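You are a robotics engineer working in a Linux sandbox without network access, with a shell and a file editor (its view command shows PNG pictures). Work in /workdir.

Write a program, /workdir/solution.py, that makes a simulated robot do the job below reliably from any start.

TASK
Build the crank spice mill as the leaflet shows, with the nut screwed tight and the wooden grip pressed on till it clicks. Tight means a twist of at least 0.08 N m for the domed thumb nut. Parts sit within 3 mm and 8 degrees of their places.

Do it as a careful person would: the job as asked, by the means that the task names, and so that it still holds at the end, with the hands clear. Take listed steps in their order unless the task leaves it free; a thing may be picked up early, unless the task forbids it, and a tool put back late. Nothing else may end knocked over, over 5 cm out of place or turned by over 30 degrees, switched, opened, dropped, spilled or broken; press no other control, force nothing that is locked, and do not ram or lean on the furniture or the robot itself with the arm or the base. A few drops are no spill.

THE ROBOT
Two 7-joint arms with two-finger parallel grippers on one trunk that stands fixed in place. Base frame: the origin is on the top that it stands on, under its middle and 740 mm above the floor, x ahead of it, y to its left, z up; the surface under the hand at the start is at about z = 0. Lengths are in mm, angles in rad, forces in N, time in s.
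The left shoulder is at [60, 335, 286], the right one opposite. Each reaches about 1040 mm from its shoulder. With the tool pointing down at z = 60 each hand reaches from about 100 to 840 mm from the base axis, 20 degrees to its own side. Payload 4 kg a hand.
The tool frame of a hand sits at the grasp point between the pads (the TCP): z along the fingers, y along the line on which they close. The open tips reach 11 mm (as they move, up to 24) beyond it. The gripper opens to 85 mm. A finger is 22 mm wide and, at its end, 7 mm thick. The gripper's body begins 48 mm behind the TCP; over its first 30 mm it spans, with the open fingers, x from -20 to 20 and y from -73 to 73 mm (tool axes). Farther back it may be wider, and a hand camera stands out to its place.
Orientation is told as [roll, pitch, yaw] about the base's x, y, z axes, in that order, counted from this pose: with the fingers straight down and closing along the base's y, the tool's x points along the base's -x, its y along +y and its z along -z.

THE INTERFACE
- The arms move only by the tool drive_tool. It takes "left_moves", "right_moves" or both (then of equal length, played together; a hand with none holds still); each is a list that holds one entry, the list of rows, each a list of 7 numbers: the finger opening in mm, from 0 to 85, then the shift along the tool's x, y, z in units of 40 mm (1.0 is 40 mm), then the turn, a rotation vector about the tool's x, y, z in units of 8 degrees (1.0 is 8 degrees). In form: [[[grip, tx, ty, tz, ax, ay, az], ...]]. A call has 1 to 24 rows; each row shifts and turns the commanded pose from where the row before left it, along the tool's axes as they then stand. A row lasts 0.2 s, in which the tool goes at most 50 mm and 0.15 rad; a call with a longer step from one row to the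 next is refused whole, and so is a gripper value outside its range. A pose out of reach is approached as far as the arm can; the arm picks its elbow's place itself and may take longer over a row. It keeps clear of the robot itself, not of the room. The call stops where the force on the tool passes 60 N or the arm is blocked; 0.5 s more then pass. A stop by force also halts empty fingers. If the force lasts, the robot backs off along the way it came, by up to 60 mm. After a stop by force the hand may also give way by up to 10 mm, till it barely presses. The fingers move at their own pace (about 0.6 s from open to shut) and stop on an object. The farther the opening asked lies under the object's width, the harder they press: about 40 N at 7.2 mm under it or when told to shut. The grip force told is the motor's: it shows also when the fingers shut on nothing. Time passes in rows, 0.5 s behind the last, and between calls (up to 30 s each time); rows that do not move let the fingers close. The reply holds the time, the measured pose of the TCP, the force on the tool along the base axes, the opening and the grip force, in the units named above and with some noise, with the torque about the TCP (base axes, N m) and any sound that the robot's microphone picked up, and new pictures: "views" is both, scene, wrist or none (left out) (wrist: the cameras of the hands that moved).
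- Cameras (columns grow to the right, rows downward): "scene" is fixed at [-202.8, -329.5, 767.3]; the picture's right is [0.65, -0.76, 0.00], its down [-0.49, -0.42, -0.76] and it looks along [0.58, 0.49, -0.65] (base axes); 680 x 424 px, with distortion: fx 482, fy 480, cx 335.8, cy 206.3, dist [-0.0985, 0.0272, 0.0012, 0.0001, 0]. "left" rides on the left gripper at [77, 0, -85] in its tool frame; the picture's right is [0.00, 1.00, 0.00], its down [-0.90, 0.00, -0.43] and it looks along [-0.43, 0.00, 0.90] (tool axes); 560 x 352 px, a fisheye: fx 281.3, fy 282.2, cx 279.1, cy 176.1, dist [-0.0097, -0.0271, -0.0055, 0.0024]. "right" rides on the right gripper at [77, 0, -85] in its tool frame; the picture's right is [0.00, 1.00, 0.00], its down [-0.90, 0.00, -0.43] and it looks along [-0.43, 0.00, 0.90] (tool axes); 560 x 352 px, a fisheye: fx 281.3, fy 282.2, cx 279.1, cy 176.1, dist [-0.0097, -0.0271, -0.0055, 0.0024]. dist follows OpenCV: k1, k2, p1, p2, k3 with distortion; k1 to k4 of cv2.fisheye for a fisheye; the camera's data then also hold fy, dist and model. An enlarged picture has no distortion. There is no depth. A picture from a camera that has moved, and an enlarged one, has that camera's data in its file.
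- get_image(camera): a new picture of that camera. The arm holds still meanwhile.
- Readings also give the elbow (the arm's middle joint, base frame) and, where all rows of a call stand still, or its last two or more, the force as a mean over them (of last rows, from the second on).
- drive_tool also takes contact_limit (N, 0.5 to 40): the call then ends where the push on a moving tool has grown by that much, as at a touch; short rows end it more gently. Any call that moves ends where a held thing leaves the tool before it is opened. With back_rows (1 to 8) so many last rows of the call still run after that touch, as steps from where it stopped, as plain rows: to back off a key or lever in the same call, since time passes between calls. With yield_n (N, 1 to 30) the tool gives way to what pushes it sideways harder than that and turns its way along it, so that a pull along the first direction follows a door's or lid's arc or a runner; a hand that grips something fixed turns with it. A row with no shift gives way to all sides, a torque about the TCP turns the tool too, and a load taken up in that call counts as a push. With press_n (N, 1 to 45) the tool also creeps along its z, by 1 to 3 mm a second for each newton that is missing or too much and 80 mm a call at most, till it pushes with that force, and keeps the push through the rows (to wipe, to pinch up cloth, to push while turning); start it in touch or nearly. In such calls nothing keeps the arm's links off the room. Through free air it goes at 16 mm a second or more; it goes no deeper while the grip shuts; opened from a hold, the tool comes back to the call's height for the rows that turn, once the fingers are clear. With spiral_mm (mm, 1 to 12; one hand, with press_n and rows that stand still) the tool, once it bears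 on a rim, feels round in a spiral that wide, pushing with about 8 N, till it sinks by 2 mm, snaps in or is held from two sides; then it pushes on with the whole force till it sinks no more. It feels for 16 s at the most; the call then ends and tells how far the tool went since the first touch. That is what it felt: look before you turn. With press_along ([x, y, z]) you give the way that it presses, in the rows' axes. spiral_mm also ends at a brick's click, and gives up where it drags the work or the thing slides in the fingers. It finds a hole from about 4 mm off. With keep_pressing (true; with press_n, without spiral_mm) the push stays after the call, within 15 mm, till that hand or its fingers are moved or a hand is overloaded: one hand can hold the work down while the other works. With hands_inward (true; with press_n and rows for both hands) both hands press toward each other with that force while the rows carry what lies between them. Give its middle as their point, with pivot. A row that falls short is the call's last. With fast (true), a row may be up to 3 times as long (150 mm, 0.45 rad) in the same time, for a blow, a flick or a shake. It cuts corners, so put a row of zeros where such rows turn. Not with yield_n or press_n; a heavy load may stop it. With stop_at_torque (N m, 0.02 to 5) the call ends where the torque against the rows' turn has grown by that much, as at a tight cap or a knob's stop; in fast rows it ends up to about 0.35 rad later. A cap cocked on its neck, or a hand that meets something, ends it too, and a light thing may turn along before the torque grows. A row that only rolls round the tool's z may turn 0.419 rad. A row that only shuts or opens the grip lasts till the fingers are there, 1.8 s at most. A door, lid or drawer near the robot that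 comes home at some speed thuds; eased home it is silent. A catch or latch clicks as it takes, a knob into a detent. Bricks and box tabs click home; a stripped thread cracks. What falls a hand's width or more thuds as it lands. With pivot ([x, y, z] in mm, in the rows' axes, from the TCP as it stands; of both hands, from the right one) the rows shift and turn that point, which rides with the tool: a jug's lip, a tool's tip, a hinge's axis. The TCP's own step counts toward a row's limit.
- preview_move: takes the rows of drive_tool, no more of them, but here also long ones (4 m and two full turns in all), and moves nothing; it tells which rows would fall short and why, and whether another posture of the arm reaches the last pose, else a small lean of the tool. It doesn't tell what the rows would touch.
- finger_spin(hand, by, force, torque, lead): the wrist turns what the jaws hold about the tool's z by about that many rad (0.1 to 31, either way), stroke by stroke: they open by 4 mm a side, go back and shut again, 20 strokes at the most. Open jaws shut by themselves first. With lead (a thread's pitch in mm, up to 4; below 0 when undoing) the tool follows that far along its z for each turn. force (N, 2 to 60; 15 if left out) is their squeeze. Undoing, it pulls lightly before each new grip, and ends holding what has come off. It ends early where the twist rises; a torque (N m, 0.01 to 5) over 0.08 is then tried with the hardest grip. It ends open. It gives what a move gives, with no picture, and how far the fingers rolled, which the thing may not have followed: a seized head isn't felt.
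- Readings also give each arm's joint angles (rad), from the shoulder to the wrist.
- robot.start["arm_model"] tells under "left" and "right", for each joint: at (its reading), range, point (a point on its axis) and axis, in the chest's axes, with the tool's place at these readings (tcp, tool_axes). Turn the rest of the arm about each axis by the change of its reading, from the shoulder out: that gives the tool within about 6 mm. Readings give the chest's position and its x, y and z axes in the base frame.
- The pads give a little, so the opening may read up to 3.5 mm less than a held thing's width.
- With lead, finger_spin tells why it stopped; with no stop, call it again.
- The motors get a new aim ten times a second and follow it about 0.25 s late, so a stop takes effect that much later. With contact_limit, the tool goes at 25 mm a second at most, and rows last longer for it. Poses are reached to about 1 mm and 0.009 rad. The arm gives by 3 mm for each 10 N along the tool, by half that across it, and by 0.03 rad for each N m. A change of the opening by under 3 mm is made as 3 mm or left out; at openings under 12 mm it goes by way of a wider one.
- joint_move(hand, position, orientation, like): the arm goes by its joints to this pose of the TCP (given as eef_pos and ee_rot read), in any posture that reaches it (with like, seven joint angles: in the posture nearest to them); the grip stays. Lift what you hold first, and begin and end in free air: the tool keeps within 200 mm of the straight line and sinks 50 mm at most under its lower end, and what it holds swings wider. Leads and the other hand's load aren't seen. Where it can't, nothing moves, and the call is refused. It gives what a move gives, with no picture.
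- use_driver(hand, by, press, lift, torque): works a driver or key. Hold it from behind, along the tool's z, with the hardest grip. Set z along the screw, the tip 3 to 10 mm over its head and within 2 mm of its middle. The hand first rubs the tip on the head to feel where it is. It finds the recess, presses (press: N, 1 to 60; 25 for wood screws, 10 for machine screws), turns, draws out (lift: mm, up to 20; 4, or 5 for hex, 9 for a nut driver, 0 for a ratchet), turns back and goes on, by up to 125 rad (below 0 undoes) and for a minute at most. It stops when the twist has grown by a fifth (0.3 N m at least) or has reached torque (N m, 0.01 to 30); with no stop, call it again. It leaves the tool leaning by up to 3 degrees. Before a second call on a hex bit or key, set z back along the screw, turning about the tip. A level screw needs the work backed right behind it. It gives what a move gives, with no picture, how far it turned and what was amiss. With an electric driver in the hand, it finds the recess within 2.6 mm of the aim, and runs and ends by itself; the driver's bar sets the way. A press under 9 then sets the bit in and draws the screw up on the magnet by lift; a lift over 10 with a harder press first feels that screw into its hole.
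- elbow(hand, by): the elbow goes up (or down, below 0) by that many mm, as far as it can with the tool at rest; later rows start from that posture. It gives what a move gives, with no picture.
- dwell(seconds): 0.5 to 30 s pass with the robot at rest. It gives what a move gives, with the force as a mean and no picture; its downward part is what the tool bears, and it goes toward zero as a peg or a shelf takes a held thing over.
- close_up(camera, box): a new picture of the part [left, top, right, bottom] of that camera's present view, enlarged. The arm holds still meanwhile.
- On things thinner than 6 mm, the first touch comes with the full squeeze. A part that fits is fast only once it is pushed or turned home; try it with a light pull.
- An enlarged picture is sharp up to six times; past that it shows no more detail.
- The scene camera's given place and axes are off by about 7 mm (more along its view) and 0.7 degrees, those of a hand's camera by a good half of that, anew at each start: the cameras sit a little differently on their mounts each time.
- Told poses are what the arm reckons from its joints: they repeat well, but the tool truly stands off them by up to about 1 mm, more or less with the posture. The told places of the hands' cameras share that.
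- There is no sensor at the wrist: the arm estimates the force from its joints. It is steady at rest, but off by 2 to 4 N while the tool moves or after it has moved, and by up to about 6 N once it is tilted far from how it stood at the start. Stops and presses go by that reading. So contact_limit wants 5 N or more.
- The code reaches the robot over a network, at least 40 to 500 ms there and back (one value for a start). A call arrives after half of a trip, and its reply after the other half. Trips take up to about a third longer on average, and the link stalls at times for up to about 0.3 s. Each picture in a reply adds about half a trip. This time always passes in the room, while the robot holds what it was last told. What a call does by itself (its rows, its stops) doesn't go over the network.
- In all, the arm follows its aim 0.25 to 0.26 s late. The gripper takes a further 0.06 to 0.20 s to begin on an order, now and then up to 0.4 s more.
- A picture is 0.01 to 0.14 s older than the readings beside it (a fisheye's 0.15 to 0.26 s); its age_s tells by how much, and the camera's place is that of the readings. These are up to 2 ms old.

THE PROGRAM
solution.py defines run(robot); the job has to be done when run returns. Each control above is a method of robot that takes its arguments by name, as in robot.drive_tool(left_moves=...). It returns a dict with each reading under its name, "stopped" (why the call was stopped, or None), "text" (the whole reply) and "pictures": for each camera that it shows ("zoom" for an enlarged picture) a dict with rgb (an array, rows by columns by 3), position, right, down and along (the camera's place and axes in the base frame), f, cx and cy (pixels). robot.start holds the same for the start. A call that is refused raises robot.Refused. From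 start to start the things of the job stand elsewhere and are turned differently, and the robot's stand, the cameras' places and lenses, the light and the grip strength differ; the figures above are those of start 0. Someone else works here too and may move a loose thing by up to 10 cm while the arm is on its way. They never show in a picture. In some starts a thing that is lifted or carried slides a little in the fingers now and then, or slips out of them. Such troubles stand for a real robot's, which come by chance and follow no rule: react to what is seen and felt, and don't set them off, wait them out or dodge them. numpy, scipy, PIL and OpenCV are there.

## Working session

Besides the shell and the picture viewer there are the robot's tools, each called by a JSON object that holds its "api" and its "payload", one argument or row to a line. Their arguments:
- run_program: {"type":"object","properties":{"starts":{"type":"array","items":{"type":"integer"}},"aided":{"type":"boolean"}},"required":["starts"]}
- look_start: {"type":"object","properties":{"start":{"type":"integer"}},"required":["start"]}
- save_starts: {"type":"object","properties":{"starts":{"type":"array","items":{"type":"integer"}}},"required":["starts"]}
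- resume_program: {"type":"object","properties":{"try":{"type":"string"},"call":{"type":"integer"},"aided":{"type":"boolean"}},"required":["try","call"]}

Start 0 reads:
time: 0.0
left_eef_pos: [437.8, 479.2, 355.2]
left_ee_rot: [0.0, 0.0, 0.0]
left_force: [0.0, 0.0, 0.0]
left_wrist_torque: [0.0, 0.0, 0.0]
left_grip_width: 85.1
left_grasp_force: 0.0
left_joint angles: [0.019, 0.232, 0.522, 1.463, -0.115, 1.478, -2.639]
left_elbow: [160.0, 334.0, 695.0]
right_eef_pos: [375.8, 15.6, 328.7]
right_ee_rot: [0.0, 0.0, 0.0]
right_force: [0.0, 0.0, 0.0]
right_wrist_torque: [0.0, 0.0, 0.0]
right_grip_width: 85.1
right_grasp_force: 0.1
right_joint angles: [0.827, 0.38, 0.0, 1.312, 0.0, 1.449, 2.314]
right_elbow: [169.9, -219.0, 677.0]
chest position: [-0.0, 0.0, 285.8]
chest axes: [[1.0, 0.0, 0.0], [0.0, 1.0, 0.0], [0.0, 0.0, 1.0]]
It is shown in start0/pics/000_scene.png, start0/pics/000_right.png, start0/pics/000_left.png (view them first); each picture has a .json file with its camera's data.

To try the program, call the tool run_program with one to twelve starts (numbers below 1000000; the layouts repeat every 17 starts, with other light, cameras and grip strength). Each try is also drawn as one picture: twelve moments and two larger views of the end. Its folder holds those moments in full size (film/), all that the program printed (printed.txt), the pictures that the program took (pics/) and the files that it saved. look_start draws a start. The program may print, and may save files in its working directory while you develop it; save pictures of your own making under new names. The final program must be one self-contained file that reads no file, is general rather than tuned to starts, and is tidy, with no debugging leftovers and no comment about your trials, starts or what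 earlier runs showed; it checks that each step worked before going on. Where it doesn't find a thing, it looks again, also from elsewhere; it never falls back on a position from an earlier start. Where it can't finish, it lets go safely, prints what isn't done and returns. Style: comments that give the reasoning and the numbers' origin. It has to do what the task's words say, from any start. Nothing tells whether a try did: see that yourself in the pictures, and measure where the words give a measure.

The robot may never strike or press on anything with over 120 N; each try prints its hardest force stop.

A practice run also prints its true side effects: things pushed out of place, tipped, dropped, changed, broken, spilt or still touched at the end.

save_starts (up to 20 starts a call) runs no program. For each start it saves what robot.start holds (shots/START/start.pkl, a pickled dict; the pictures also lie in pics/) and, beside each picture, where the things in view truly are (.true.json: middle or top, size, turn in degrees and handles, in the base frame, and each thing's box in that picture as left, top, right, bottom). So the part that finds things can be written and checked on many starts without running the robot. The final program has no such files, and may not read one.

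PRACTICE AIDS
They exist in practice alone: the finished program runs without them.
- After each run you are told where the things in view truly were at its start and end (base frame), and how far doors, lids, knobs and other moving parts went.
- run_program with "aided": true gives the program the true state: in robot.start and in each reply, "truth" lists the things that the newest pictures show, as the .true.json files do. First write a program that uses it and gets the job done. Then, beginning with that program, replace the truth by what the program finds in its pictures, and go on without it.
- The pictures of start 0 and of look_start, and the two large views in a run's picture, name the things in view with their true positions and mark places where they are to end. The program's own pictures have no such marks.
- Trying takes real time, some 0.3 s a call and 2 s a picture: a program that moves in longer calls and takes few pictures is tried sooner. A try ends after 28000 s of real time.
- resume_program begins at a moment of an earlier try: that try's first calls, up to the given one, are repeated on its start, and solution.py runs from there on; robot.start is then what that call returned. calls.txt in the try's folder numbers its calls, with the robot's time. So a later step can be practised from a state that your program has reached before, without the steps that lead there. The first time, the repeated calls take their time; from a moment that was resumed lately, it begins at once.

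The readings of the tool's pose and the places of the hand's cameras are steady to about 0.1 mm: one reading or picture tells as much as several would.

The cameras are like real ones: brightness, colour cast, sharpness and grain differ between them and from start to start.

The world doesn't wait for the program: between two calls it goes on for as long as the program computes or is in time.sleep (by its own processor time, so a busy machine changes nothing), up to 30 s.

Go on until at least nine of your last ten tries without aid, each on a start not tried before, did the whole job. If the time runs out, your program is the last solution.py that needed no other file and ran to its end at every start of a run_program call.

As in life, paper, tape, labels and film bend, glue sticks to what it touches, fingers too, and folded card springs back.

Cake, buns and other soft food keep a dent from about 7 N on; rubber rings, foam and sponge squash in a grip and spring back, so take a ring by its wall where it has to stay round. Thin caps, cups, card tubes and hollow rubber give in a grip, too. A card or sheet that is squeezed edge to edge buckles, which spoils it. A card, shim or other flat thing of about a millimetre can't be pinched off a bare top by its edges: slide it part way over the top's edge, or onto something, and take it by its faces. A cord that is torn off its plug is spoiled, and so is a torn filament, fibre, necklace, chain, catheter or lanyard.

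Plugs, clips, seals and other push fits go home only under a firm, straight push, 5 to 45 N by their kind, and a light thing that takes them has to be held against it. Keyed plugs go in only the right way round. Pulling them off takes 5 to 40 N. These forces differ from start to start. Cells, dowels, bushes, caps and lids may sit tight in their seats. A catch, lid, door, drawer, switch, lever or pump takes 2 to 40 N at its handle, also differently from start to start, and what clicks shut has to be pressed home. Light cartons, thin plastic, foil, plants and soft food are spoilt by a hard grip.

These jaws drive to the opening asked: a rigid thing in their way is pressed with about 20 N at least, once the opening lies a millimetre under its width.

```bash
cd /workdir; ls -laR . | head -50; cat start0/pics/*.json; nproc; free -g; python3 -c "import cv2, numpy, scipy; print(cv2.__version__, numpy.__version__, scipy.__version__)"
```

```text
.:
total 16
drwxr-xr-x  4 agent agent 4096 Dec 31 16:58 .
drwxr-xr-x 22 root  root  4096 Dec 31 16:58 ..
drwxr-xr-x  2 agent agent 4096 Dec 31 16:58 pics
drwxr-xr-x  3 agent agent 4096 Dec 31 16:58 start0

./pics:
total 8
drwxr-xr-x 2 agent agent 4096 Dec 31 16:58 .
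drwxr-xr-x 4 agent agent 4096 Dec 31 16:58 ..

./start0:
total 12
drwxr-xr-x 3 agent agent 4096 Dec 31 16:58 .
drwxr-xr-x 4 agent agent 4096 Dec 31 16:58 ..
drwxr-xr-x 2 agent agent 4096 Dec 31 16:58 pics

./start0/pics:
total 984
drwxr-xr-x 2 agent agent   4096 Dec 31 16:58 .
drwxr-xr-x 3 agent agent   4096 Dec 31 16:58 ..
-rw-r--r-- 1 agent agent    269 Jan  1  1970 000_left.json
-rw-r--r-- 1 agent agent 274483 Jan  1  1970 000_left.png
-rw-r--r-- 1 agent agent    271 Jan  1  1970 000_right.json
-rw-r--r-- 1 agent agent 283779 Jan  1  1970 000_right.png
-rw-r--r-- 1 agent agent    275 Jan  1  1970 000_scene.json
-rw-r--r-- 1 agent agent 418481 Jan  1  1970 000_scene.png
{"position": [359.6, 479.3, 440.3], "right": [0.0021, 1.0, 0.0001], "down": [0.9024, -0.0019, 0.431], "along": [0.431, -0.0008, -0.9024], "f": 281.3, "cx": 279.1, "cy": 176.1, "fy": 282.2, "dist": [-0.0097, -0.0271, -0.0055, 0.0024], "model": "fisheye", "age_s": 0.209}{"position": [299.2, 16.6, 414.2], "right": [0.0016, 1.0, -0.0005], "down": [0.9025, -0.0011, 0.4308], "along": [0.4308, -0.0012, -0.9025], "f": 281.3, "cx": 279.1, "cy": 176.1, "fy": 282.2, "dist": [-0.0097, -0.0271, -0.0055, 0.0024], "model": "fisheye", "age_s": 0.216}{"position": [-202.8, -329.5, 767.3], "right": [0.6454, -0.7638, 0.0], "down": [-0.4936, -0.4171, -0.7631], "along": [0.5829, 0.4925, -0.6462], "f": 482.0, "cx": 335.8, "cy": 206.3, "fy": 480.0, "dist": [-0.0985, 0.0272, 0.0012, 0.0001, 0], "model": "radial", "age_s": 0.097}2
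               total        used        free      shared  buff/cache   available
Mem:               3           0           3           0           0           3
Swap:              0           0           0
4.12.0 2.3.5 1.16.1
```

View /workdir/start0/pics/000_scene.png

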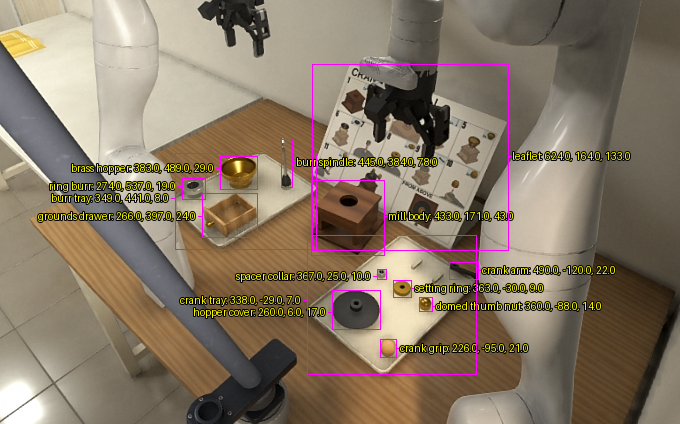

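View /workdir/start0/pics/000_right.png

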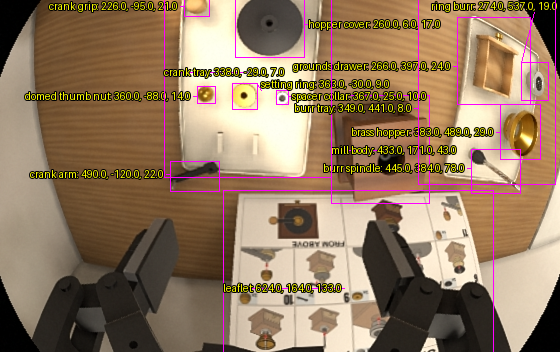

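View /workdir/start0/pics/000_left.png

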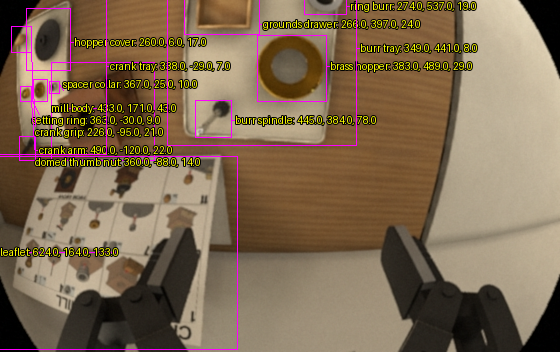

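{"api": "save_starts", "payload": {
  "starts": [0,1,2,3,4,5,6,7,8,9,10,11,12,13,14,15,16]
}}

```text
shots/0: start.pkl, pics/000_scene.true.json, pics/000_right.true.json, pics/000_left.true.json
shots/1: start.pkl, pics/000_scene.true.json, pics/000_right.true.json, pics/000_left.true.json
shots/2: start.pkl, pics/000_scene.true.json, pics/000_right.true.json, pics/000_left.true.json
shots/3: start.pkl, pics/000_scene.true.json, pics/000_right.true.json, pics/000_left.true.json
shots/4: start.pkl, pics/000_scene.true.json, pics/000_right.true.json, pics/000_left.true.json
shots/5: start.pkl, pics/000_scene.true.json, pics/000_right.true.json, pics/000_left.true.json
shots/6: start.pkl, pics/000_scene.true.json, pics/000_right.true.json, pics/000_left.true.json
shots/7: start.pkl, pics/000_scene.true.json, pics/000_right.true.json, pics/000_left.true.json
shots/8: start.pkl, pics/000_scene.true.json, pics/000_right.true.json, pics/000_left.true.json
shots/9: start.pkl, pics/000_scene.true.json, pics/000_right.true.json, pics/000_left.true.json
shots/10: start.pkl, pics/000_scene.true.json, pics/000_right.true.json, pics/000_left.true.json
shots/11: start.pkl, pics/000_scene.true.json, pics/000_right.true.json, pics/000_left.true.json
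shots/12: start.pkl, pics/000_scene.true.json, pics/000_right.true.json, pics/000_left.true.json
shots/13: start.pkl, pics/000_scene.true.json, pics/000_right.true.json, pics/000_left.true.json
shots/14: start.pkl, pics/000_scene.true.json, pics/000_right.true.json, pics/000_left.true.json
shots/15: start.pkl, pics/000_scene.true.json, pics/000_right.true.json, pics/000_left.true.json
shots/16: start.pkl, pics/000_scene.true.json, pics/000_right.true.json, pics/000_left.true.json
```

```bash
cd /workdir; ls -R shots | head -40; cat shots/0/pics/*scene.true.json
```

```text
shots:
0
1
10
11
12
13
14
15
16
2
3
4
5
6
7
8
9

shots/0:
pics
start.pkl

shots/0/pics:
000_left.json
000_left.png
000_left.true.json
000_right.json
000_right.png
000_right.true.json
000_scene.json
000_scene.png
000_scene.true.json

shots/1:
pics
start.pkl

shots/1/pics:
000_left.json
{"time_s": 0.0, "things": [{"name": "mill body", "centre": [433.0, 171.0, 43.0], "size": [125.0, 125.0, 86.0], "yaw": -81.0, "tilt": 0, "foot_top_z": [0.0, 86.0], "box": [311, 180, 384, 255]}, {"name": "grounds drawer", "centre": [266.0, 397.0, 24.0], "size": [88.0, 112.0, 39.0], "yaw": -94.0, "tilt": 0, "foot_top_z": [4.0, 43.0], "box": [202, 193, 257, 237]}, {"name": "ring burr", "centre": [274.0, 537.0, 19.0], "size": [52.0, 52.0, 30.0], "yaw": 164.0, "tilt": 0, "foot_top_z": [4.0, 34.0], "box": [182, 178, 205, 199]}, {"name": "burr spindle", "centre": [445.0, 384.0, 78.0], "size": [28.0, 28.0, 147.0], "yaw": -94.0, "tilt": 0, "foot_top_z": [5.0, 152.0], "box": [281, 139, 292, 187]}, {"name": "brass hopper", "centre": [383.0, 489.0, 29.0], "size": [92.0, 92.0, 50.0], "yaw": -94.0, "tilt": 0, "foot_top_z": [4.0, 54.0], "box": [220, 156, 257, 189]}, {"name": "hopper cover", "centre": [260.0, 6.0, 17.0], "size": [92.0,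 92.0, 26.0], "yaw": -94.0, "tilt": 0, "foot_top_z": [4.0, 30.0], "box": [332, 290, 380, 329]}, {"name": "spacer collar", "centre": [367.0, 25.0, 10.0], "size": [18.0, 18.0, 12.0], "yaw": -94.0, "tilt": 0, "foot_top_z": [4.0, 16.0], "box": [377, 269, 386, 279]}, {"name": "setting ring", "centre": [363.0, -30.0, 9.0], "size": [36.0, 36.0, 10.0], "yaw": -94.0, "tilt": 0, "foot_top_z": [4.0, 14.0], "box": [393, 280, 411, 297]}, {"name": "crank arm", "centre": [490.0, -120.0, 22.0], "size": [95.0, 18.0, 24.0], "yaw": -68.0, "tilt": 23, "foot_top_z": [-1.0, 45.0], "box": [449, 262, 478, 279]}, {"name": "domed thumb nut", "centre": [360.0, -88.0, 14.0], "size": [24.0, 24.0, 20.0], "yaw": -94.0, "tilt": 0, "foot_top_z": [4.0, 24.0], "box": [419, 297, 432, 311]}, {"name": "crank grip", "centre": [226.0, -95.0, 21.0], "size": [28.0, 28.0, 33.0], "yaw": -46.0, "tilt": 0, "foot_top_z": [4.0, 37.0], "box": [380, 339, 396, 357]}, {"name": "crank tray", "centre": [338.0, -29.0, 7.0], "size": [200.0, 300.0, 13.0], "yaw": -94.0, "tilt": 0, "foot_top_z": [0.0, 13.0], "box": [307, 235, 476, 374]}, {"name": "burr tray", "centre": [349.0, 441.0, 8.0], "size": [230.0, 300.0, 16.0], "yaw": -94.0, "tilt": 0, "foot_top_z": [0.0, 16.0], "box": [175, 153, 316, 249]}, {"name": "leaflet", "centre": [624.0, 164.0, 133.0], "size": [420.0, 193.0, 265.0], "yaw": -90.0, "tilt": 0, "foot_top_z": [0.0, 265.0], "box": [312, 64, 508, 250]}]}
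```

```bash
cd /workdir; cat > /tmp/m.py <<'E'
import pickle, json, numpy as np, cv2
s=pickle.load(open('shots/0/start.pkl','rb'))
for k,v in s.items():
    if k=='pictures':
        for c,p in v.items(): print(c,{a:(b if a!='rgb' else b.shape) for a,b in p.items()})
    else: print(k,repr(v)[:2500])
ims=[]
for i in range(17):
    s=pickle.load(open(f'shots/{i}/start.pkl','rb'))
    im=s['pictures']['scene']['rgb'][:,:,::-1].copy()
    cv2.putText(im,str(i),(10,30),0,1,(0,0,255),2)
    ims.append(im)
    print(i,s['left_eef_pos'],s['right_eef_pos'],s['pictures']['scene']['position'], s['chest position'])
ims.append(ims[0]*0)
for j in range(3):
    cv2.imwrite(f'/tmp/m{j}.png',np.vstack([np.hstack(ims[j*6+r*2:j*6+r*2+2]) for r in range(3)]))
T={}
for i in range(17):
    d={}
    for c in ['scene','left','right']:
        for t in json.load(open(f'shots/{i}/pics/000_{c}.true.json'))['things']: d[t['name']]=t
    T[i]=d
for n in T[0]:
    print(n)
    for i in range(17):
        t=T[i].get(n)
        if t: print('  ',i,t['centre'],t['size'],t['yaw'],t['tilt'],t['foot_top_z'], {k:v for k,v in t.items() if k not in('name','centre','size','yaw','tilt','foot_top_z','box')})
print(set(n for i in T for n in T[i]))
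E
python3 /tmp/m.py
```

```text
stopped None
text 'time: 0.0\nleft_eef_pos: [437.8, 479.2, 355.2]\nleft_ee_rot: [0.0, 0.0, 0.0]\nleft_force: [0.0, 0.0, 0.0]\nleft_wrist_torque: [0.0, 0.0, 0.0]\nleft_grip_width: 85.1\nleft_grasp_force: 0.0\nleft_joint angles: [0.019, 0.232, 0.522, 1.463, -0.115, 1.478, -2.639]\nleft_elbow: [160.0, 334.0, 695.0]\nright_eef_pos: [375.8, 15.6, 328.7]\nright_ee_rot: [0.0, 0.0, 0.0]\nright_force: [0.0, 0.0, 0.0]\nright_wrist_torque: [0.0, 0.0, 0.0]\nright_grip_width: 85.1\nright_grasp_force: 0.1\nright_joint angles: [0.827, 0.38, 0.0, 1.312, 0.0, 1.449, 2.314]\nright_elbow: [169.9, -219.0, 677.0]\nchest position: [-0.0, 0.0, 285.8]\nchest axes: [[1.0, 0.0, 0.0], [0.0, 1.0, 0.0], [0.0, 0.0, 1.0]]'
time 0.0
left_eef_pos [437.8, 479.2, 355.2]
left_ee_rot [0.0, 0.0, 0.0]
left_force [0.0, 0.0, 0.0]
left_wrist_torque [0.0, 0.0, 0.0]
left_grip_width 85.1
left_grasp_force 0.0
left_joint angles [0.019, 0.232, 0.522, 1.463, -0.115, 1.478, -2.639]
left_elbow [160.0, 334.0, 695.0]
right_eef_pos [375.8, 15.6, 328.7]
right_ee_rot [0.0, 0.0, 0.0]
right_force [0.0, 0.0, 0.0]
right_wrist_torque [0.0, 0.0, 0.0]
right_grip_width 85.1
right_grasp_force 0.1
right_joint angles [0.827, 0.38, 0.0, 1.312, 0.0, 1.449, 2.314]
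right_elbow [169.9, -219.0, 677.0]
chest position [-0.0, 0.0, 285.8]
chest axes [[1.0, 0.0, 0.0], [0.0, 1.0, 0.0], [0.0, 0.0, 1.0]]
scene {'position': array([-202.8, -329.5,  767.3]), 'right': array([ 0.6454, -0.7638,  0.    ]), 'down': array([-0.4936, -0.4171, -0.7631]), 'along': array([ 0.5829,  0.4925, -0.6462]), 'f': 482.0, 'cx': 335.8, 'cy': 206.3, 'fy': 480.0, 'dist': array([-0.0985,  0.0272,  0.0012,  0.0001,  0.    ]), 'model': 'radial', 'age_s': 0.097, 'rgb': (424, 680, 3)}
right {'position': array([299.2,  16.6, 414.2]), 'right': array([ 1.6e-03,  1.0e+00, -5.0e-04]), 'down': array([ 0.9025, -0.0011,  0.4308]), 'along': array([ 0.4308, -0.0012, -0.9025]), 'f': 281.3, 'cx': 279.1, 'cy': 176.1, 'fy': 282.2, 'dist': array([-0.0097, -0.0271, -0.0055,  0.0024]), 'model': 'fisheye', 'age_s': 0.216, 'rgb': (352, 560, 3)}
left {'position': array([359.6, 479.3, 440.3]), 'right': array([2.1e-03, 1.0e+00, 1.0e-04]), 'down': array([ 0.9024, -0.0019,  0.431 ]), 'along': array([ 4.310e-01, -8.000e-04, -9.024e-01]), 'f': 281.3, 'cx': 279.1, 'cy': 176.1, 'fy': 282.2, 'dist': array([-0.0097, -0.0271, -0.0055,  0.0024]), 'model': 'fisheye', 'age_s': 0.209, 'rgb': (352, 560, 3)}
arm_model {'left': {'at': [0.0185, 0.2323, 0.52168, 1.46171, -0.11554, 1.47794, -2.63964], 'range': [[-3.05433, 3.05433], [-2.19911, 2.19911], [-3.05433, 3.05433], [0.03491, 2.53073], [-3.05433, 3.05433], [-2.04204, 2.04204], [-3.05433, 3.05433]], 'point': [[60.0, 330.0, -128.3], [60.1, 335.4, 0.0], [108.6, 340.9, 204.8], [160.1, 334.4, 408.8], [345.0, 428.7, 388.7], [437.5, 479.3, 378.9], [437.6, 479.2, 211.5]], 'axis': [[0.0, 0.0, -1.0], [0.0184, 0.9998, 0.0], [0.2302, -0.0042, 0.9731], [-0.4689, 0.8758, 0.1147], [0.8727, 0.4794, -0.0925], [-0.4814, 0.8765, 0.0], [0.0002, 0.0001, -1.0]], 'slides': [False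, False, False, False, False, False, False], 'tcp': [437.6, 479.2, 69.4], 'tool_axes': [[-1.0, -0.0002, -0.0002], [-0.0002, 1.0, 0.0001], [0.0002, 0.0001, -1.0]]}, 'right': {'at': [0.82764, 0.38013, 0.00017, 1.31249, 0.00035, 1.44932, 2.31466], 'range': [[-3.05433, 3.05433], [-2.19911, 2.19911], [-3.05433, 3.05433], [0.03491, 2.53073], [-3.05433, 3.05433], [-2.04204, 2.04204], [-3.05433, 3.05433]], 'point': [[60.0, -330.0, -128.3], [64.0, -333.6, 0.0], [121.5, -280.5, 195.4], [169.6, -218.7, 390.8], [304.9, -62.1, 365.4], [375.9, 15.5, 352.6], [375.8, 15.5, 185.1]], 'axis': [[0.0, 0.0, 1.0], [-0.7363, 0.6766, 0.0], [-0.251, -0.2732, -0.9286], [-0.7363, 0.6767, 0.0], [-0.6717, -0.7308, 0.1215], [-0.7363, 0.6766, -0.0003], [0.0, 0.0004, 1.0]], 'slides': [False, False, False, False, False, False, False], 'tcp': [375.8, 15.5, 43.1], 'tool_axes': [[-1.0, -0.0006, 0.0], [-0.0006, 1.0, -0.0004], [0.0, -0.0004, -1.0]]}}
0 [437.8, 479.2, 355.2] [375.8, 15.6, 328.7] [-202.8 -329.5  767.3] [-0.0, 0.0, 285.8]
1 [459.5, 11.8, 380.1] [373.5, -267.8, 346.9] [-134.5  381.7  781.2] [0.0, 0.0, 286.0]
2 [459.3, -24.6, 380.1] [416.4, -349.6, 295.2] [  66.2  -50.3 1131.6] [-0.1, -0.0, 285.8]
3 [459.4, 21.0, 379.8] [527.9, -433.7, 278.5] [-178.1  405.7  709.5] [0.0, 0.0, 285.7]
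4 [350.5, 298.4, 380.3] [371.7, -57.4, 327.4] [-152.6 -302.7  830. ] [0.2, 0.0, 285.9]
5 [370.9, 396.4, 376.2] [374.8, 25.2, 249.8] [ -29.4 -297.5  910.4] [0.0, 0.1, 285.8]
6 [459.7, 19.8, 380.1] [434.2, -388.9, 339.4] [-129.6  349.2  893.6] [-0.0, -0.1, 285.8]
7 [441.0, 317.9, 280.4] [368.3, -76.5, 368.8] [-521.6 1064.4 1230. ] [0.0, -0.1, 285.8]
8 [457.0, 441.2, 348.4] [376.0, 21.0, 340.8] [-255.6 -335.8  739.5] [0.1, -0.2, 285.9]
9 [459.8, -10.4, 380.4] [438.1, -401.2, 358.3] [  14.8 -667.6  886.9] [-0.1, -0.0, 285.6]
10 [459.5, -19.8, 379.5] [424.9, -420.8, 290.1] [-201.3  394.   803.5] [0.0, 0.1, 285.7]
11 [433.6, 327.8, 281.6] [370.2, -66.0, 379.8] [-261.8 -394.5  717.8] [-0.0, 0.0, 285.6]
12 [370.9, 505.6, 354.8] [375.5, 24.7, 329.8] [ -64.3 -281.2  790. ] [-0.1, -0.2, 285.7]
13 [455.7, 62.0, 377.3] [484.7, -486.0, 296.2] [-179.4  370.2  781.1] [0.0, 0.1, 285.8]
14 [459.3, -22.8, 380.2] [386.3, -382.0, 318.1] [-108.4  258.5  900.9] [0.1, 0.1, 285.7]
15 [456.1, 430.5, 371.9] [374.7, -36.4, 373.2] [-137.7 -365.9  755.5] [0.0, 0.2, 285.7]
16 [374.7, 29.9, 353.1] [450.8, -435.8, 288.9] [-71.9 339.2 878.8] [0.0, -0.0, 285.8]
mill body
   0 [433.0, 171.0, 43.0] [125.0, 125.0, 86.0] -81.0 0 [0.0, 86.0] {}
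   1 [353.0, -101.0, 43.0] [125.0, 125.0, 86.0] 40.0 0 [0.0, 86.0] {}
   2 [370.0, -104.0, 43.0] [125.0, 125.0, 86.0] -83.0 0 [0.0, 86.0] {}
   3 [440.0, -131.0, 43.0] [125.0, 125.0, 86.0] -73.0 0 [0.0, 86.0] {}
   4 [319.0, 72.0, 43.0] [125.0, 125.0, 86.0] 83.0 0 [0.0, 86.0] {}
   5 [291.0, 194.0, 43.0] [125.0, 125.0, 86.0] -159.0 0 [0.0, 86.0] {}
   6 [407.0, -102.0, 43.0] [125.0, 125.0, 86.0] -171.0 0 [0.0, 86.0] {}
   7 [397.0, 95.0, 43.0] [125.0, 125.0, 86.0] -125.0 0 [0.0, 86.0] {}
   8 [345.0, 169.0, 43.0] [125.0, 125.0, 86.0] 67.0 0 [0.0, 86.0] {}
   9 [376.0, -83.0, 43.0] [125.0, 125.0, 86.0] -9.0 0 [0.0, 86.0] {}
   10 [411.0, -142.0, 43.0] [125.0, 125.0, 86.0] 25.0 0 [0.0, 86.0] {}
   11 [371.0, 91.0, 43.0] [125.0, 125.0, 86.0] 79.0 0 [0.0, 86.0] {}
   12 [330.0, 255.0, 43.0] [125.0, 125.0, 86.0] 19.0 0 [0.0, 86.0] {}
   13 [371.0, -116.0, 43.0] [125.0, 125.0, 86.0] -132.0 0 [0.0, 86.0] {}
   14 [365.0, -110.0, 43.0] [125.0, 125.0, 86.0] -91.0 0 [0.0, 86.0] {}
   15 [318.0, 90.0, 43.0] [125.0, 125.0, 86.0] -180.0 0 [0.0, 86.0] {}
   16 [314.0, -89.0, 43.0] [125.0, 125.0, 86.0] 131.0 0 [0.0, 86.0] {}
grounds drawer
   0 [266.0, 397.0, 24.0] [88.0, 112.0, 39.0] -94.0 0 [4.0, 43.0] {}
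   1 [254.0, 119.0, 24.0] [88.0, 112.0, 39.0] -98.0 0 [4.0, 43.0] {}
   2 [287.0, 122.0, 24.0] [88.0, 112.0, 39.0] -179.0 0 [4.0, 43.0] {}
   3 [251.0, 50.0, 24.0] [88.0, 112.0, 39.0] -93.0 0 [4.0, 43.0] {}
   4 [258.0, 306.0, 24.0] [88.0, 112.0, 39.0] -96.0 0 [4.0, 43.0] {}
   5 [196.0, 380.0, 24.0] [88.0, 112.0, 39.0] -90.0 0 [4.0, 43.0] {}
   6 [296.0, 80.0, 24.0] [88.0, 112.0, 39.0] -90.0 0 [4.0, 43.0] {}
   7 [296.0, 332.0, 24.0] [88.0, 112.0, 39.0] 176.0 0 [4.0, 43.0] {}
   8 [296.0, 380.0, 24.0] [88.0, 112.0, 39.0] -90.0 0 [4.0, 43.0] {}
   9 [296.0, 80.0, 24.0] [88.0, 112.0, 39.0] -90.0 0 [4.0, 43.0] {}
   10 [269.0, 60.0, 24.0] [88.0, 112.0, 39.0] -81.0 0 [4.0, 43.0] {}
   11 [196.0, 282.0, 24.0] [88.0, 112.0, 39.0] -97.0 0 [4.0, 43.0] {}
   12 [236.0, 423.0, 24.0] [88.0, 112.0, 39.0] -85.0 0 [4.0, 43.0] {}
   13 [253.0, 108.0, 24.0] [88.0, 112.0, 39.0] -96.0 0 [4.0, 43.0] {}
   14 [259.0, 101.0, 24.0] [88.0, 112.0, 39.0] -89.0 0 [4.0, 43.0] {}
   15 [253.0, 296.0, 24.0] [88.0, 112.0, 39.0] -96.0 0 [4.0, 43.0] {}
   16 [242.0, 101.0, 24.0] [88.0, 112.0, 39.0] -88.0 0 [4.0, 43.0] {}
ring burr
   0 [274.0, 537.0, 19.0] [52.0, 52.0, 30.0] 164.0 0 [4.0, 34.0] {}
   1 [266.0, 237.0, 19.0] [52.0, 52.0, 30.0] -159.0 0 [4.0, 34.0] {}
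   2 [149.0, 154.0, 15.0] [52.0, 52.0, 30.0] -180.0 0 [0.0, 30.0] {}
   3 [247.0, 155.0, 19.0] [52.0, 52.0, 30.0] -93.0 0 [4.0, 34.0] {}
   4 [225.0, 426.0, 19.0] [52.0, 52.0, 30.0] 105.0 0 [4.0, 34.0] {}
   5 [4.0, 473.0, 15.0] [52.0, 52.0, 30.0] 4.0 0 [0.0, 30.0] {}
   6 [168.0, 134.0, 15.0] [52.0, 52.0, 30.0] 50.0 0 [0.0, 30.0] {}
   7 [168.0, 340.0, 15.0] [52.0, 52.0, 30.0] -129.0 0 [0.0, 30.0] {}
   8 [186.0, 423.0, 15.0] [52.0, 52.0, 30.0] -162.0 0 [0.0, 30.0] {}
   9 [134.0, 54.0, 15.0] [52.0, 52.0, 30.0] 151.0 0 [0.0, 30.0] {}
   10 [229.0, 147.0, 19.0] [52.0, 52.0, 30.0] -157.0 0 [4.0, 34.0] {}
   11 [199.0, 387.0, 19.0] [52.0, 52.0, 30.0] -97.0 0 [4.0, 34.0] {}
   12 [203.0, 562.0, 19.0] [52.0, 52.0, 30.0] 19.0 0 [4.0, 34.0] {}
   13 [282.0, 243.0, 19.0] [52.0, 52.0, 30.0] 43.0 0 [4.0, 34.0] {}
   14 [241.0, 227.0, 19.0] [52.0, 52.0, 30.0] -96.0 0 [4.0, 34.0] {}
   15 [255.0, 401.0, 19.0] [52.0, 52.0, 30.0] -96.0 0 [4.0, 34.0] {}
   16 [199.0, 201.0, 19.0] [52.0, 52.0, 30.0] 59.0 0 [4.0, 34.0] {}
burr spindle
   0 [445.0, 384.0, 78.0] [28.0, 28.0, 147.0] -94.0 0 [5.0, 152.0] {}
   1 [433.0, 96.0, 78.0] [28.0, 28.0, 147.0] -98.0 0 [5.0, 152.0] {}
   2 [476.0, 80.0, 78.0] [28.0, 28.0, 147.0] -90.0 0 [5.0, 152.0] {}
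   3 [431.0, 39.0, 78.0] [28.0, 28.0, 147.0] -93.0 0 [5.0, 152.0] {}
   4 [436.0, 286.0, 78.0] [28.0, 28.0, 147.0] -96.0 0 [5.0, 152.0] {}
   5 [376.0, 380.0, 78.0] [28.0, 28.0, 147.0] -90.0 0 [5.0, 152.0] {}
   6 [476.0, 80.0, 78.0] [28.0, 28.0, 147.0] -90.0 0 [5.0, 152.0] {}
   7 [476.0, 280.0, 78.0] [28.0, 28.0, 147.0] -90.0 0 [5.0, 152.0] {}
   8 [476.0, 380.0, 78.0] [28.0, 28.0, 147.0] -90.0 0 [5.0, 152.0] {}
   9 [476.0, 80.0, 78.0] [28.0, 28.0, 147.0] -90.0 0 [5.0, 152.0] {}
   10 [446.0, 88.0, 78.0] [28.0, 28.0, 147.0] -81.0 0 [5.0, 152.0] {}
   11 [375.0, 260.0, 78.0] [28.0, 28.0, 147.0] -97.0 0 [5.0, 152.0] {}
   12 [415.0, 440.0, 78.0] [28.0, 28.0, 147.0] -85.0 0 [5.0, 152.0] {}
   13 [432.0, 88.0, 78.0] [28.0, 28.0, 147.0] -96.0 0 [5.0, 152.0] {}
   14 [450.0, 67.0, 78.0] [28.0, 28.0, 147.0] -95.0 0 [5.0, 152.0] {}
   15 [432.0, 275.0, 78.0] [28.0, 28.0, 147.0] -96.0 0 [5.0, 152.0] {}
   16 [421.0, 107.0, 78.0] [28.0, 28.0, 147.0] -88.0 0 [5.0, 152.0] {}
brass hopper
   0 [383.0, 489.0, 29.0] [92.0, 92.0, 50.0] -94.0 0 [4.0, 54.0] {}
   1 [377.0, 204.0, 29.0] [92.0, 92.0, 50.0] -98.0 0 [4.0, 54.0] {}
   2 [406.0, 180.0, 29.0] [92.0, 92.0, 50.0] -90.0 0 [4.0, 54.0] {}
   3 [367.0, 143.0, 29.0] [92.0, 92.0, 50.0] -93.0 0 [4.0, 54.0] {}
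   4 [378.0, 393.0, 29.0] [92.0, 92.0, 50.0] -96.0 0 [4.0, 54.0] {}
   5 [306.0, 480.0, 29.0] [92.0, 92.0, 50.0] -90.0 0 [4.0, 54.0] {}
   6 [406.0, 180.0, 29.0] [92.0, 92.0, 50.0] -90.0 0 [4.0, 54.0] {}
   7 [406.0, 380.0, 29.0] [92.0, 92.0, 50.0] -90.0 0 [4.0, 54.0] {}
   8 [406.0, 480.0, 29.0] [92.0, 92.0, 50.0] -90.0 0 [4.0, 54.0] {}
   9 [406.0, 180.0, 29.0] [92.0, 92.0, 50.0] -90.0 0 [4.0, 54.0] {}
   10 [361.0, 176.0, 29.0] [92.0, 92.0, 50.0] -81.0 0 [4.0, 54.0] {}
   11 [318.0, 367.0, 29.0] [92.0, 92.0, 50.0] -97.0 0 [4.0, 54.0] {}
   12 [336.0, 533.0, 29.0] [92.0, 92.0, 50.0] -85.0 0 [4.0, 54.0] {}
   13 [374.0, 195.0, 29.0] [92.0, 92.0, 50.0] -96.0 0 [4.0, 54.0] {}
   14 [390.0, 173.0, 29.0] [92.0, 92.0, 50.0] -95.0 0 [4.0, 54.0] {}
   15 [374.0, 383.0, 29.0] [92.0, 92.0, 50.0] -96.0 0 [4.0, 54.0] {}
   16 [348.0, 205.0, 29.0] [92.0, 92.0, 50.0] -88.0 0 [4.0, 54.0] {}
hopper cover
   0 [260.0, 6.0, 17.0] [92.0, 92.0, 26.0] -94.0 0 [4.0, 30.0] {}
   1 [240.0, -328.0, 17.0] [92.0, 92.0, 26.0] -86.0 0 [4.0, 30.0] {}
   2 [274.0, -316.0, 18.0] [92.0, 92.0, 26.0] -88.0 1 [4.0, 32.0] {}
   3 [305.0, -312.0, 17.0] [92.0, 92.0, 26.0] -36.0 0 [4.0, 30.0] {}
   4 [289.0, -94.0, 17.0] [92.0, 92.0, 26.0] 61.0 0 [4.0, 30.0] {}
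   5 [196.0, -5.0, 17.0] [92.0, 92.0, 26.0] -90.0 0 [4.0, 30.0] {}
   6 [255.0, -307.0, 17.0] [92.0, 92.0, 26.0] -19.0 0 [4.0, 30.0] {}
   7 [296.0, -105.0, 17.0] [92.0, 92.0, 26.0] -90.0 0 [4.0, 30.0] {}
   8 [296.0, -5.0, 17.0] [92.0, 92.0, 26.0] -90.0 0 [4.0, 30.0] {}
   9 [257.0, -305.0, 17.0] [92.0, 92.0, 26.0] -89.0 0 [4.0, 30.0] {}
   10 [292.0, -306.0, 17.0] [92.0, 92.0, 26.0] -17.0 0 [4.0, 30.0] {}
   11 [234.0, -135.0, 17.0] [92.0, 92.0, 26.0] -166.0 0 [4.0, 30.0] {}
   12 [236.0, 68.0, 18.0] [92.0, 92.0, 26.0] -119.0 1 [4.0, 32.0] {}
   13 [296.0, -305.0, 17.0] [92.0, 92.0, 26.0] -90.0 0 [4.0, 30.0] {}
   14 [303.0, -336.0, 17.0] [92.0, 92.0, 26.0] 101.0 0 [4.0, 30.0] {}
   15 [296.0, -105.0, 17.0] [92.0, 92.0, 26.0] -90.0 0 [4.0, 30.0] {}
   16 [206.0, -343.0, 17.0] [92.0, 92.0, 26.0] -84.0 0 [4.0, 30.0] {}
spacer collar
   0 [367.0, 25.0, 10.0] [18.0, 18.0, 12.0] -94.0 0 [4.0, 16.0] {}
   1 [343.0, -296.0, 10.0] [18.0, 18.0, 12.0] -86.0 0 [4.0, 16.0] {}
   2 [401.0, -280.0, 10.0] [18.0, 18.0, 12.0] -90.0 0 [4.0, 16.0] {}
   3 [401.0, -280.0, 10.0] [18.0, 18.0, 12.0] -90.0 0 [4.0, 16.0] {}
   4 [401.0, -80.0, 10.0] [18.0, 18.0, 12.0] -90.0 0 [4.0, 16.0] {}
   5 [301.0, 20.0, 10.0] [18.0, 18.0, 12.0] -90.0 0 [4.0, 16.0] {}
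   6 [375.0, -305.0, 10.0] [18.0, 18.0, 12.0] -91.0 0 [4.0, 16.0] {}
   7 [401.0, -80.0, 10.0] [18.0, 18.0, 12.0] -90.0 0 [4.0, 16.0] {}
   8 [401.0, 20.0, 10.0] [18.0, 18.0, 12.0] -90.0 0 [4.0, 16.0] {}
   9 [362.0, -278.0, 10.0] [18.0, 18.0, 12.0] -89.0 0 [4.0, 16.0] {}
   10 [383.0, -298.0, 10.0] [18.0, 18.0, 12.0] -88.0 0 [4.0, 16.0] {}
   11 [351.0, -130.0, 10.0] [18.0, 18.0, 12.0] -90.0 0 [4.0, 16.0] {}
   12 [351.0, 70.0, 10.0] [18.0, 18.0, 12.0] -90.0 0 [4.0, 16.0] {}
   13 [401.0, -280.0, 10.0] [18.0, 18.0, 12.0] -90.0 0 [4.0, 16.0] {}
   14 [401.0, -280.0, 10.0] [18.0, 18.0, 12.0] -90.0 0 [4.0, 16.0] {}
   15 [401.0, -80.0, 10.0] [18.0, 18.0, 12.0] -90.0 0 [4.0, 16.0] {}
   16 [308.0, -306.0, 10.0] [18.0, 18.0, 12.0] -84.0 0 [4.0, 16.0] {}
setting ring
   0 [363.0, -30.0, 9.0] [36.0, 36.0, 10.0] -94.0 0 [4.0, 14.0] {}
   1 [347.0, -351.0, 9.0] [36.0, 36.0, 10.0] -86.0 0 [4.0, 14.0] {}
   2 [401.0, -335.0, 9.0] [36.0, 36.0, 10.0] -90.0 0 [4.0, 14.0] {}
   3 [401.0, -335.0, 9.0] [36.0, 36.0, 10.0] -90.0 0 [4.0, 14.0] {}
   4 [401.0, -135.0, 9.0] [36.0, 36.0, 10.0] -90.0 0 [4.0, 14.0] {}
   5 [301.0, -35.0, 9.0] [36.0, 36.0, 10.0] -90.0 0 [4.0, 14.0] {}
   6 [373.0, -360.0, 9.0] [36.0, 36.0, 10.0] -91.0 0 [4.0, 14.0] {}
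   7 [401.0, -135.0, 9.0] [36.0, 36.0, 10.0] -90.0 0 [4.0, 14.0] {}
   8 [401.0, -35.0, 9.0] [36.0, 36.0, 10.0] -90.0 0 [4.0, 14.0] {}
   9 [363.0, -333.0, 9.0] [36.0, 36.0, 10.0] -89.0 0 [4.0, 14.0] {}
   10 [385.0, -353.0, 9.0] [36.0, 36.0, 10.0] -88.0 0 [4.0, 14.0] {}
   11 [351.0, -185.0, 9.0] [36.0, 36.0, 10.0] -90.0 0 [4.0, 14.0] {}
   12 [351.0, 15.0, 9.0] [36.0, 36.0, 10.0] -90.0 0 [4.0, 14.0] {}
   13 [401.0, -335.0, 9.0] [36.0, 36.0, 10.0] -90.0 0 [4.0, 14.0] {}
   14 [401.0, -335.0, 9.0] [36.0, 36.0, 10.0] -90.0 0 [4.0, 14.0] {}
   15 [401.0, -135.0, 9.0] [36.0, 36.0, 10.0] -90.0 0 [4.0, 14.0] {}
   16 [314.0, -361.0, 9.0] [36.0, 36.0, 10.0] -84.0 0 [4.0, 14.0] {}
crank arm
   0 [490.0, -120.0, 22.0] [95.0, 18.0, 24.0] -68.0 23 [-1.0, 45.0] {}
   1 [448.0, -293.0, 20.0] [95.0, 18.0, 24.0] -96.0 6 [4.0, 37.0] {}
   2 [511.0, -448.0, 12.0] [95.0, 18.0, 24.0] 2.0 0 [0.0, 24.0] {}
   3 [489.0, -314.0, 25.0] [95.0, 18.0, 24.0] -84.0 0 [13.0, 37.0] {}
   4 [473.0, -144.0, 16.0] [95.0, 18.0, 24.0] 0.0 0 [4.0, 28.0] {}
   5 [233.0, 80.0, 14.0] [95.0, 18.0, 24.0] 178.0 46 [-2.0, 30.0] {}
   6 [464.0, -432.0, 24.0] [95.0, 18.0, 24.0] -147.0 0 [12.0, 36.0] {}
   7 [404.0, -51.0, 20.0] [95.0, 18.0, 24.0] -169.0 20 [3.0, 38.0] {}
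   8 [495.0, -104.0, 24.0] [95.0, 18.0, 24.0] -117.0 0 [12.0, 36.0] {}
   9 [499.0, -380.0, 22.0] [95.0, 18.0, 24.0] 10.0 12 [0.0, 44.0] {}
   10 [508.0, -421.0, 24.0] [95.0, 18.0, 24.0] -38.0 2 [11.0, 37.0] {}
   11 [366.0, -70.0, 12.0] [95.0, 18.0, 24.0] -5.0 0 [0.0, 24.0] {}
   12 [364.0, 130.0, 12.0] [95.0, 18.0, 24.0] 176.0 0 [0.0, 24.0] {}
   13 [394.0, -453.0, 12.0] [95.0, 18.0, 24.0] -7.0 0 [0.0, 24.0] {}
   14 [398.0, -433.0, 24.0] [95.0, 18.0, 24.0] 1.0 0 [12.0, 36.0] {}
   15 [405.0, -120.0, 26.0] [95.0, 18.0, 24.0] 134.0 0 [14.0, 38.0] {}
   16 [379.0, -384.0, 25.0] [95.0, 18.0, 24.0] 124.0 0 [13.0, 37.0] {}
domed thumb nut
   0 [360.0, -88.0, 14.0] [24.0, 24.0, 20.0] -94.0 0 [4.0, 24.0] {}
   1 [351.0, -408.0, 14.0] [24.0, 24.0, 20.0] -86.0 0 [4.0, 24.0] {}
   2 [401.0, -393.0, 14.0] [24.0, 24.0, 20.0] -90.0 0 [4.0, 24.0] {}
   3 [401.0, -393.0, 14.0] [24.0, 24.0, 20.0] -90.0 0 [4.0, 24.0] {}
   4 [401.0, -193.0, 14.0] [24.0, 24.0, 20.0] -90.0 0 [4.0, 24.0] {}
   5 [301.0, -93.0, 14.0] [24.0, 24.0, 20.0] -90.0 0 [4.0, 24.0] {}
   6 [372.0, -418.0, 14.0] [24.0, 24.0, 20.0] -91.0 0 [4.0, 24.0] {}
   7 [401.0, -193.0, 14.0] [24.0, 24.0, 20.0] -90.0 0 [4.0, 24.0] {}
   8 [401.0, -93.0, 14.0] [24.0, 24.0, 20.0] -90.0 0 [4.0, 24.0] {}
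   9 [364.0, -391.0, 14.0] [24.0, 24.0, 20.0] -89.0 0 [4.0, 24.0] {}
   10 [386.0, -411.0, 14.0] [24.0, 24.0, 20.0] -88.0 0 [4.0, 24.0] {}
   11 [351.0, -243.0, 14.0] [24.0, 24.0, 20.0] -90.0 0 [4.0, 24.0] {}
   12 [351.0, -43.0, 14.0] [24.0, 24.0, 20.0] -90.0 0 [4.0, 24.0] {}
   13 [401.0, -393.0, 14.0] [24.0, 24.0, 20.0] -90.0 0 [4.0, 24.0] {}
   14 [401.0, -393.0, 14.0] [24.0, 24.0, 20.0] -90.0 0 [4.0, 24.0] {}
   15 [401.0, -193.0, 14.0] [24.0, 24.0, 20.0] -90.0 0 [4.0, 24.0] {}
   16 [320.0, -418.0, 14.0] [24.0, 24.0, 20.0] -84.0 0 [4.0, 24.0] {}
crank grip
   0 [226.0, -95.0, 21.0] [28.0, 28.0, 33.0] -46.0 0 [4.0, 37.0] {}
   1 [222.0, -413.0, 21.0] [28.0, 28.0, 33.0] 115.0 0 [4.0, 37.0] {}
   2 [193.0, -397.0, 17.0] [28.0, 28.0, 33.0] 105.0 0 [0.0, 33.0] {}
   3 [207.0, -342.0, 17.0] [28.0, 28.0, 33.0] -165.0 0 [0.0, 33.0] {}
   4 [141.0, -203.0, 17.0] [28.0, 28.0, 33.0] 6.0 0 [0.0, 33.0] {}
   5 [108.0, 6.0, 17.0] [28.0, 28.0, 33.0] 131.0 0 [0.0, 33.0] {}
   6 [232.0, -423.0, 21.0] [28.0, 28.0, 33.0] 135.0 0 [4.0, 37.0] {}
   7 [142.0, -188.0, 17.0] [28.0, 28.0, 33.0] -144.0 0 [0.0, 33.0] {}
   8 [187.0, -123.0, 17.0] [28.0, 28.0, 33.0] 171.0 0 [0.0, 33.0] {}
   9 [249.0, -408.0, 21.0] [28.0, 28.0, 33.0] -79.0 0 [4.0, 37.0] {}
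   10 [237.0, -404.0, 21.0] [28.0, 28.0, 33.0] 21.0 0 [4.0, 37.0] {}
   11 [156.0, -237.0, 17.0] [28.0, 28.0, 33.0] 105.0 0 [0.0, 33.0] {}
   12 [249.0, -61.0, 21.0] [28.0, 28.0, 33.0] 171.0 0 [4.0, 37.0] {}
   13 [269.0, -410.0, 21.0] [28.0, 28.0, 33.0] 165.0 0 [4.0, 37.0] {}
   14 [170.0, -342.0, 17.0] [28.0, 28.0, 33.0] -121.0 0 [0.0, 33.0] {}
   15 [180.0, -112.0, 17.0] [28.0, 28.0, 33.0] 15.0 0 [0.0, 33.0] {}
   16 [169.0, -429.0, 21.0] [28.0, 28.0, 33.0] -69.0 0 [4.0, 37.0] {}
crank tray
   0 [338.0, -29.0, 7.0] [200.0, 300.0, 13.0] -94.0 0 [0.0, 13.0] {}
   1 [322.0, -352.0, 7.0] [200.0, 300.0, 13.0] -86.0 0 [0.0, 13.0] {}
   2 [376.0, -335.0, 7.0] [200.0, 300.0, 13.0] -90.0 0 [0.0, 13.0] {}
   3 [376.0, -335.0, 7.0] [200.0, 300.0, 13.0] -90.0 0 [0.0, 13.0] {}
   4 [376.0, -135.0, 7.0] [200.0, 300.0, 13.0] -90.0 0 [0.0, 13.0] {}
   5 [276.0, -35.0, 7.0] [200.0, 300.0, 13.0] -90.0 0 [0.0, 13.0] {}
   6 [348.0, -359.0, 7.0] [200.0, 300.0, 13.0] -91.0 0 [0.0, 13.0] {}
   7 [376.0, -135.0, 7.0] [200.0, 300.0, 13.0] -90.0 0 [0.0, 13.0] {}
   8 [376.0, -35.0, 7.0] [200.0, 300.0, 13.0] -90.0 0 [0.0, 13.0] {}
   9 [338.0, -334.0, 7.0] [200.0, 300.0, 13.0] -89.0 0 [0.0, 13.0] {}
   10 [360.0, -354.0, 7.0] [200.0, 300.0, 13.0] -88.0 0 [0.0, 13.0] {}
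   11 [326.0, -185.0, 7.0] [200.0, 300.0, 13.0] -90.0 0 [0.0, 13.0] {}
   12 [326.0, 15.0, 7.0] [200.0, 300.0, 13.0] -90.0 0 [0.0, 13.0] {}
   13 [376.0, -335.0, 7.0] [200.0, 300.0, 13.0] -90.0 0 [0.0, 13.0] {}
   14 [376.0, -335.0, 7.0] [200.0, 300.0, 13.0] -90.0 0 [0.0, 13.0] {}
   15 [376.0, -135.0, 7.0] [200.0, 300.0, 13.0] -90.0 0 [0.0, 13.0] {}
   16 [289.0, -364.0, 7.0] [200.0, 300.0, 13.0] -84.0 0 [0.0, 13.0] {}
burr tray
   0 [349.0, 441.0, 8.0] [230.0, 300.0, 16.0] -94.0 0 [0.0, 16.0] {}
   1 [340.0, 158.0, 8.0] [230.0, 300.0, 16.0] -98.0 0 [0.0, 16.0] {}
   2 [376.0, 130.0, 8.0] [230.0, 300.0, 16.0] -90.0 0 [0.0, 16.0] {}
   3 [334.0, 95.0, 8.0] [230.0, 300.0, 16.0] -93.0 0 [0.0, 16.0] {}
   4 [342.0, 347.0, 8.0] [230.0, 300.0, 16.0] -96.0 0 [0.0, 16.0] {}
   5 [276.0, 430.0, 8.0] [230.0, 300.0, 16.0] -90.0 0 [0.0, 16.0] {}
   6 [376.0, 130.0, 8.0] [230.0, 300.0, 16.0] -90.0 0 [0.0, 16.0] {}
   7 [376.0, 330.0, 8.0] [230.0, 300.0, 16.0] -90.0 0 [0.0, 16.0] {}
   8 [376.0, 430.0, 8.0] [230.0, 300.0, 16.0] -90.0 0 [0.0, 16.0] {}
   9 [376.0, 130.0, 8.0] [230.0, 300.0, 16.0] -90.0 0 [0.0, 16.0] {}
   10 [340.0, 122.0, 8.0] [230.0, 300.0, 16.0] -81.0 0 [0.0, 16.0] {}
   11 [282.0, 321.0, 8.0] [230.0, 300.0, 16.0] -97.0 0 [0.0, 16.0] {}
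   12 [310.0, 480.0, 8.0] [230.0, 300.0, 16.0] -85.0 0 [0.0, 16.0] {}
   13 [338.0, 149.0, 8.0] [230.0, 300.0, 16.0] -96.0 0 [0.0, 16.0] {}
   14 [355.0, 126.0, 8.0] [230.0, 300.0, 16.0] -95.0 0 [0.0, 16.0] {}
   15 [338.0, 336.0, 8.0] [230.0, 300.0, 16.0] -96.0 0 [0.0, 16.0] {}
   16 [320.0, 154.0, 8.0] [230.0, 300.0, 16.0] -88.0 0 [0.0, 16.0] {}
leaflet
   0 [624.0, 164.0, 133.0] [420.0, 193.0, 265.0] -90.0 0 [0.0, 265.0] {}
   1 [640.0, -129.0, 133.0] [420.0, 193.0, 265.0] -88.0 0 [0.0, 265.0] {}
   2 [642.0, -111.0, 133.0] [420.0, 193.0, 265.0] -91.0 0 [0.0, 265.0] {}
   3 [636.0, -110.0, 133.0] [420.0, 193.0, 265.0] -90.0 0 [0.0, 265.0] {}
   4 [636.0, 90.0, 133.0] [420.0, 193.0, 265.0] -90.0 0 [0.0, 265.0] {}
   5 [534.0, 210.0, 793.0] [420.0, 193.0, 265.0] -90.0 0 [660.0, 925.0] {}
   6 [646.0, -122.0, 133.0] [420.0, 193.0, 265.0] -91.0 0 [0.0, 265.0] {}
   7 [645.0, 96.0, 133.0] [420.0, 193.0, 265.0] -89.0 0 [0.0, 265.0] {}
   8 [644.0, 204.0, 133.0] [420.0, 193.0, 265.0] -90.0 0 [0.0, 265.0] {}
   9 [636.0, -110.0, 133.0] [420.0, 193.0, 265.0] -90.0 0 [0.0, 265.0] {}
   10 [632.0, -129.0, 133.0] [420.0, 193.0, 265.0] -92.0 0 [0.0, 265.0] {}
   11 [586.0, 40.0, 133.0] [420.0, 193.0, 265.0] -90.0 0 [0.0, 265.0] {}
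   12 [590.0, 204.0, 133.0] [420.0, 193.0, 265.0] -90.0 0 [0.0, 265.0] {}
   13 [643.0, -147.0, 133.0] [420.0, 193.0, 265.0] -90.0 0 [0.0, 265.0] {}
   14 [636.0, -110.0, 133.0] [420.0, 193.0, 265.0] -90.0 0 [0.0, 265.0] {}
   15 [647.0, 110.0, 133.0] [420.0, 193.0, 265.0] -90.0 0 [0.0, 265.0] {}
   16 [595.0, -131.0, 133.0] [420.0, 193.0, 265.0] -90.0 0 [0.0, 265.0] {}
{'setting ring', 'brass hopper', 'spacer collar', 'crank arm', 'ring burr', 'mill body', 'domed thumb nut', 'crank tray', 'burr tray', 'crank grip', 'grounds drawer', 'leaflet', 'burr spindle', 'hopper cover'}
```

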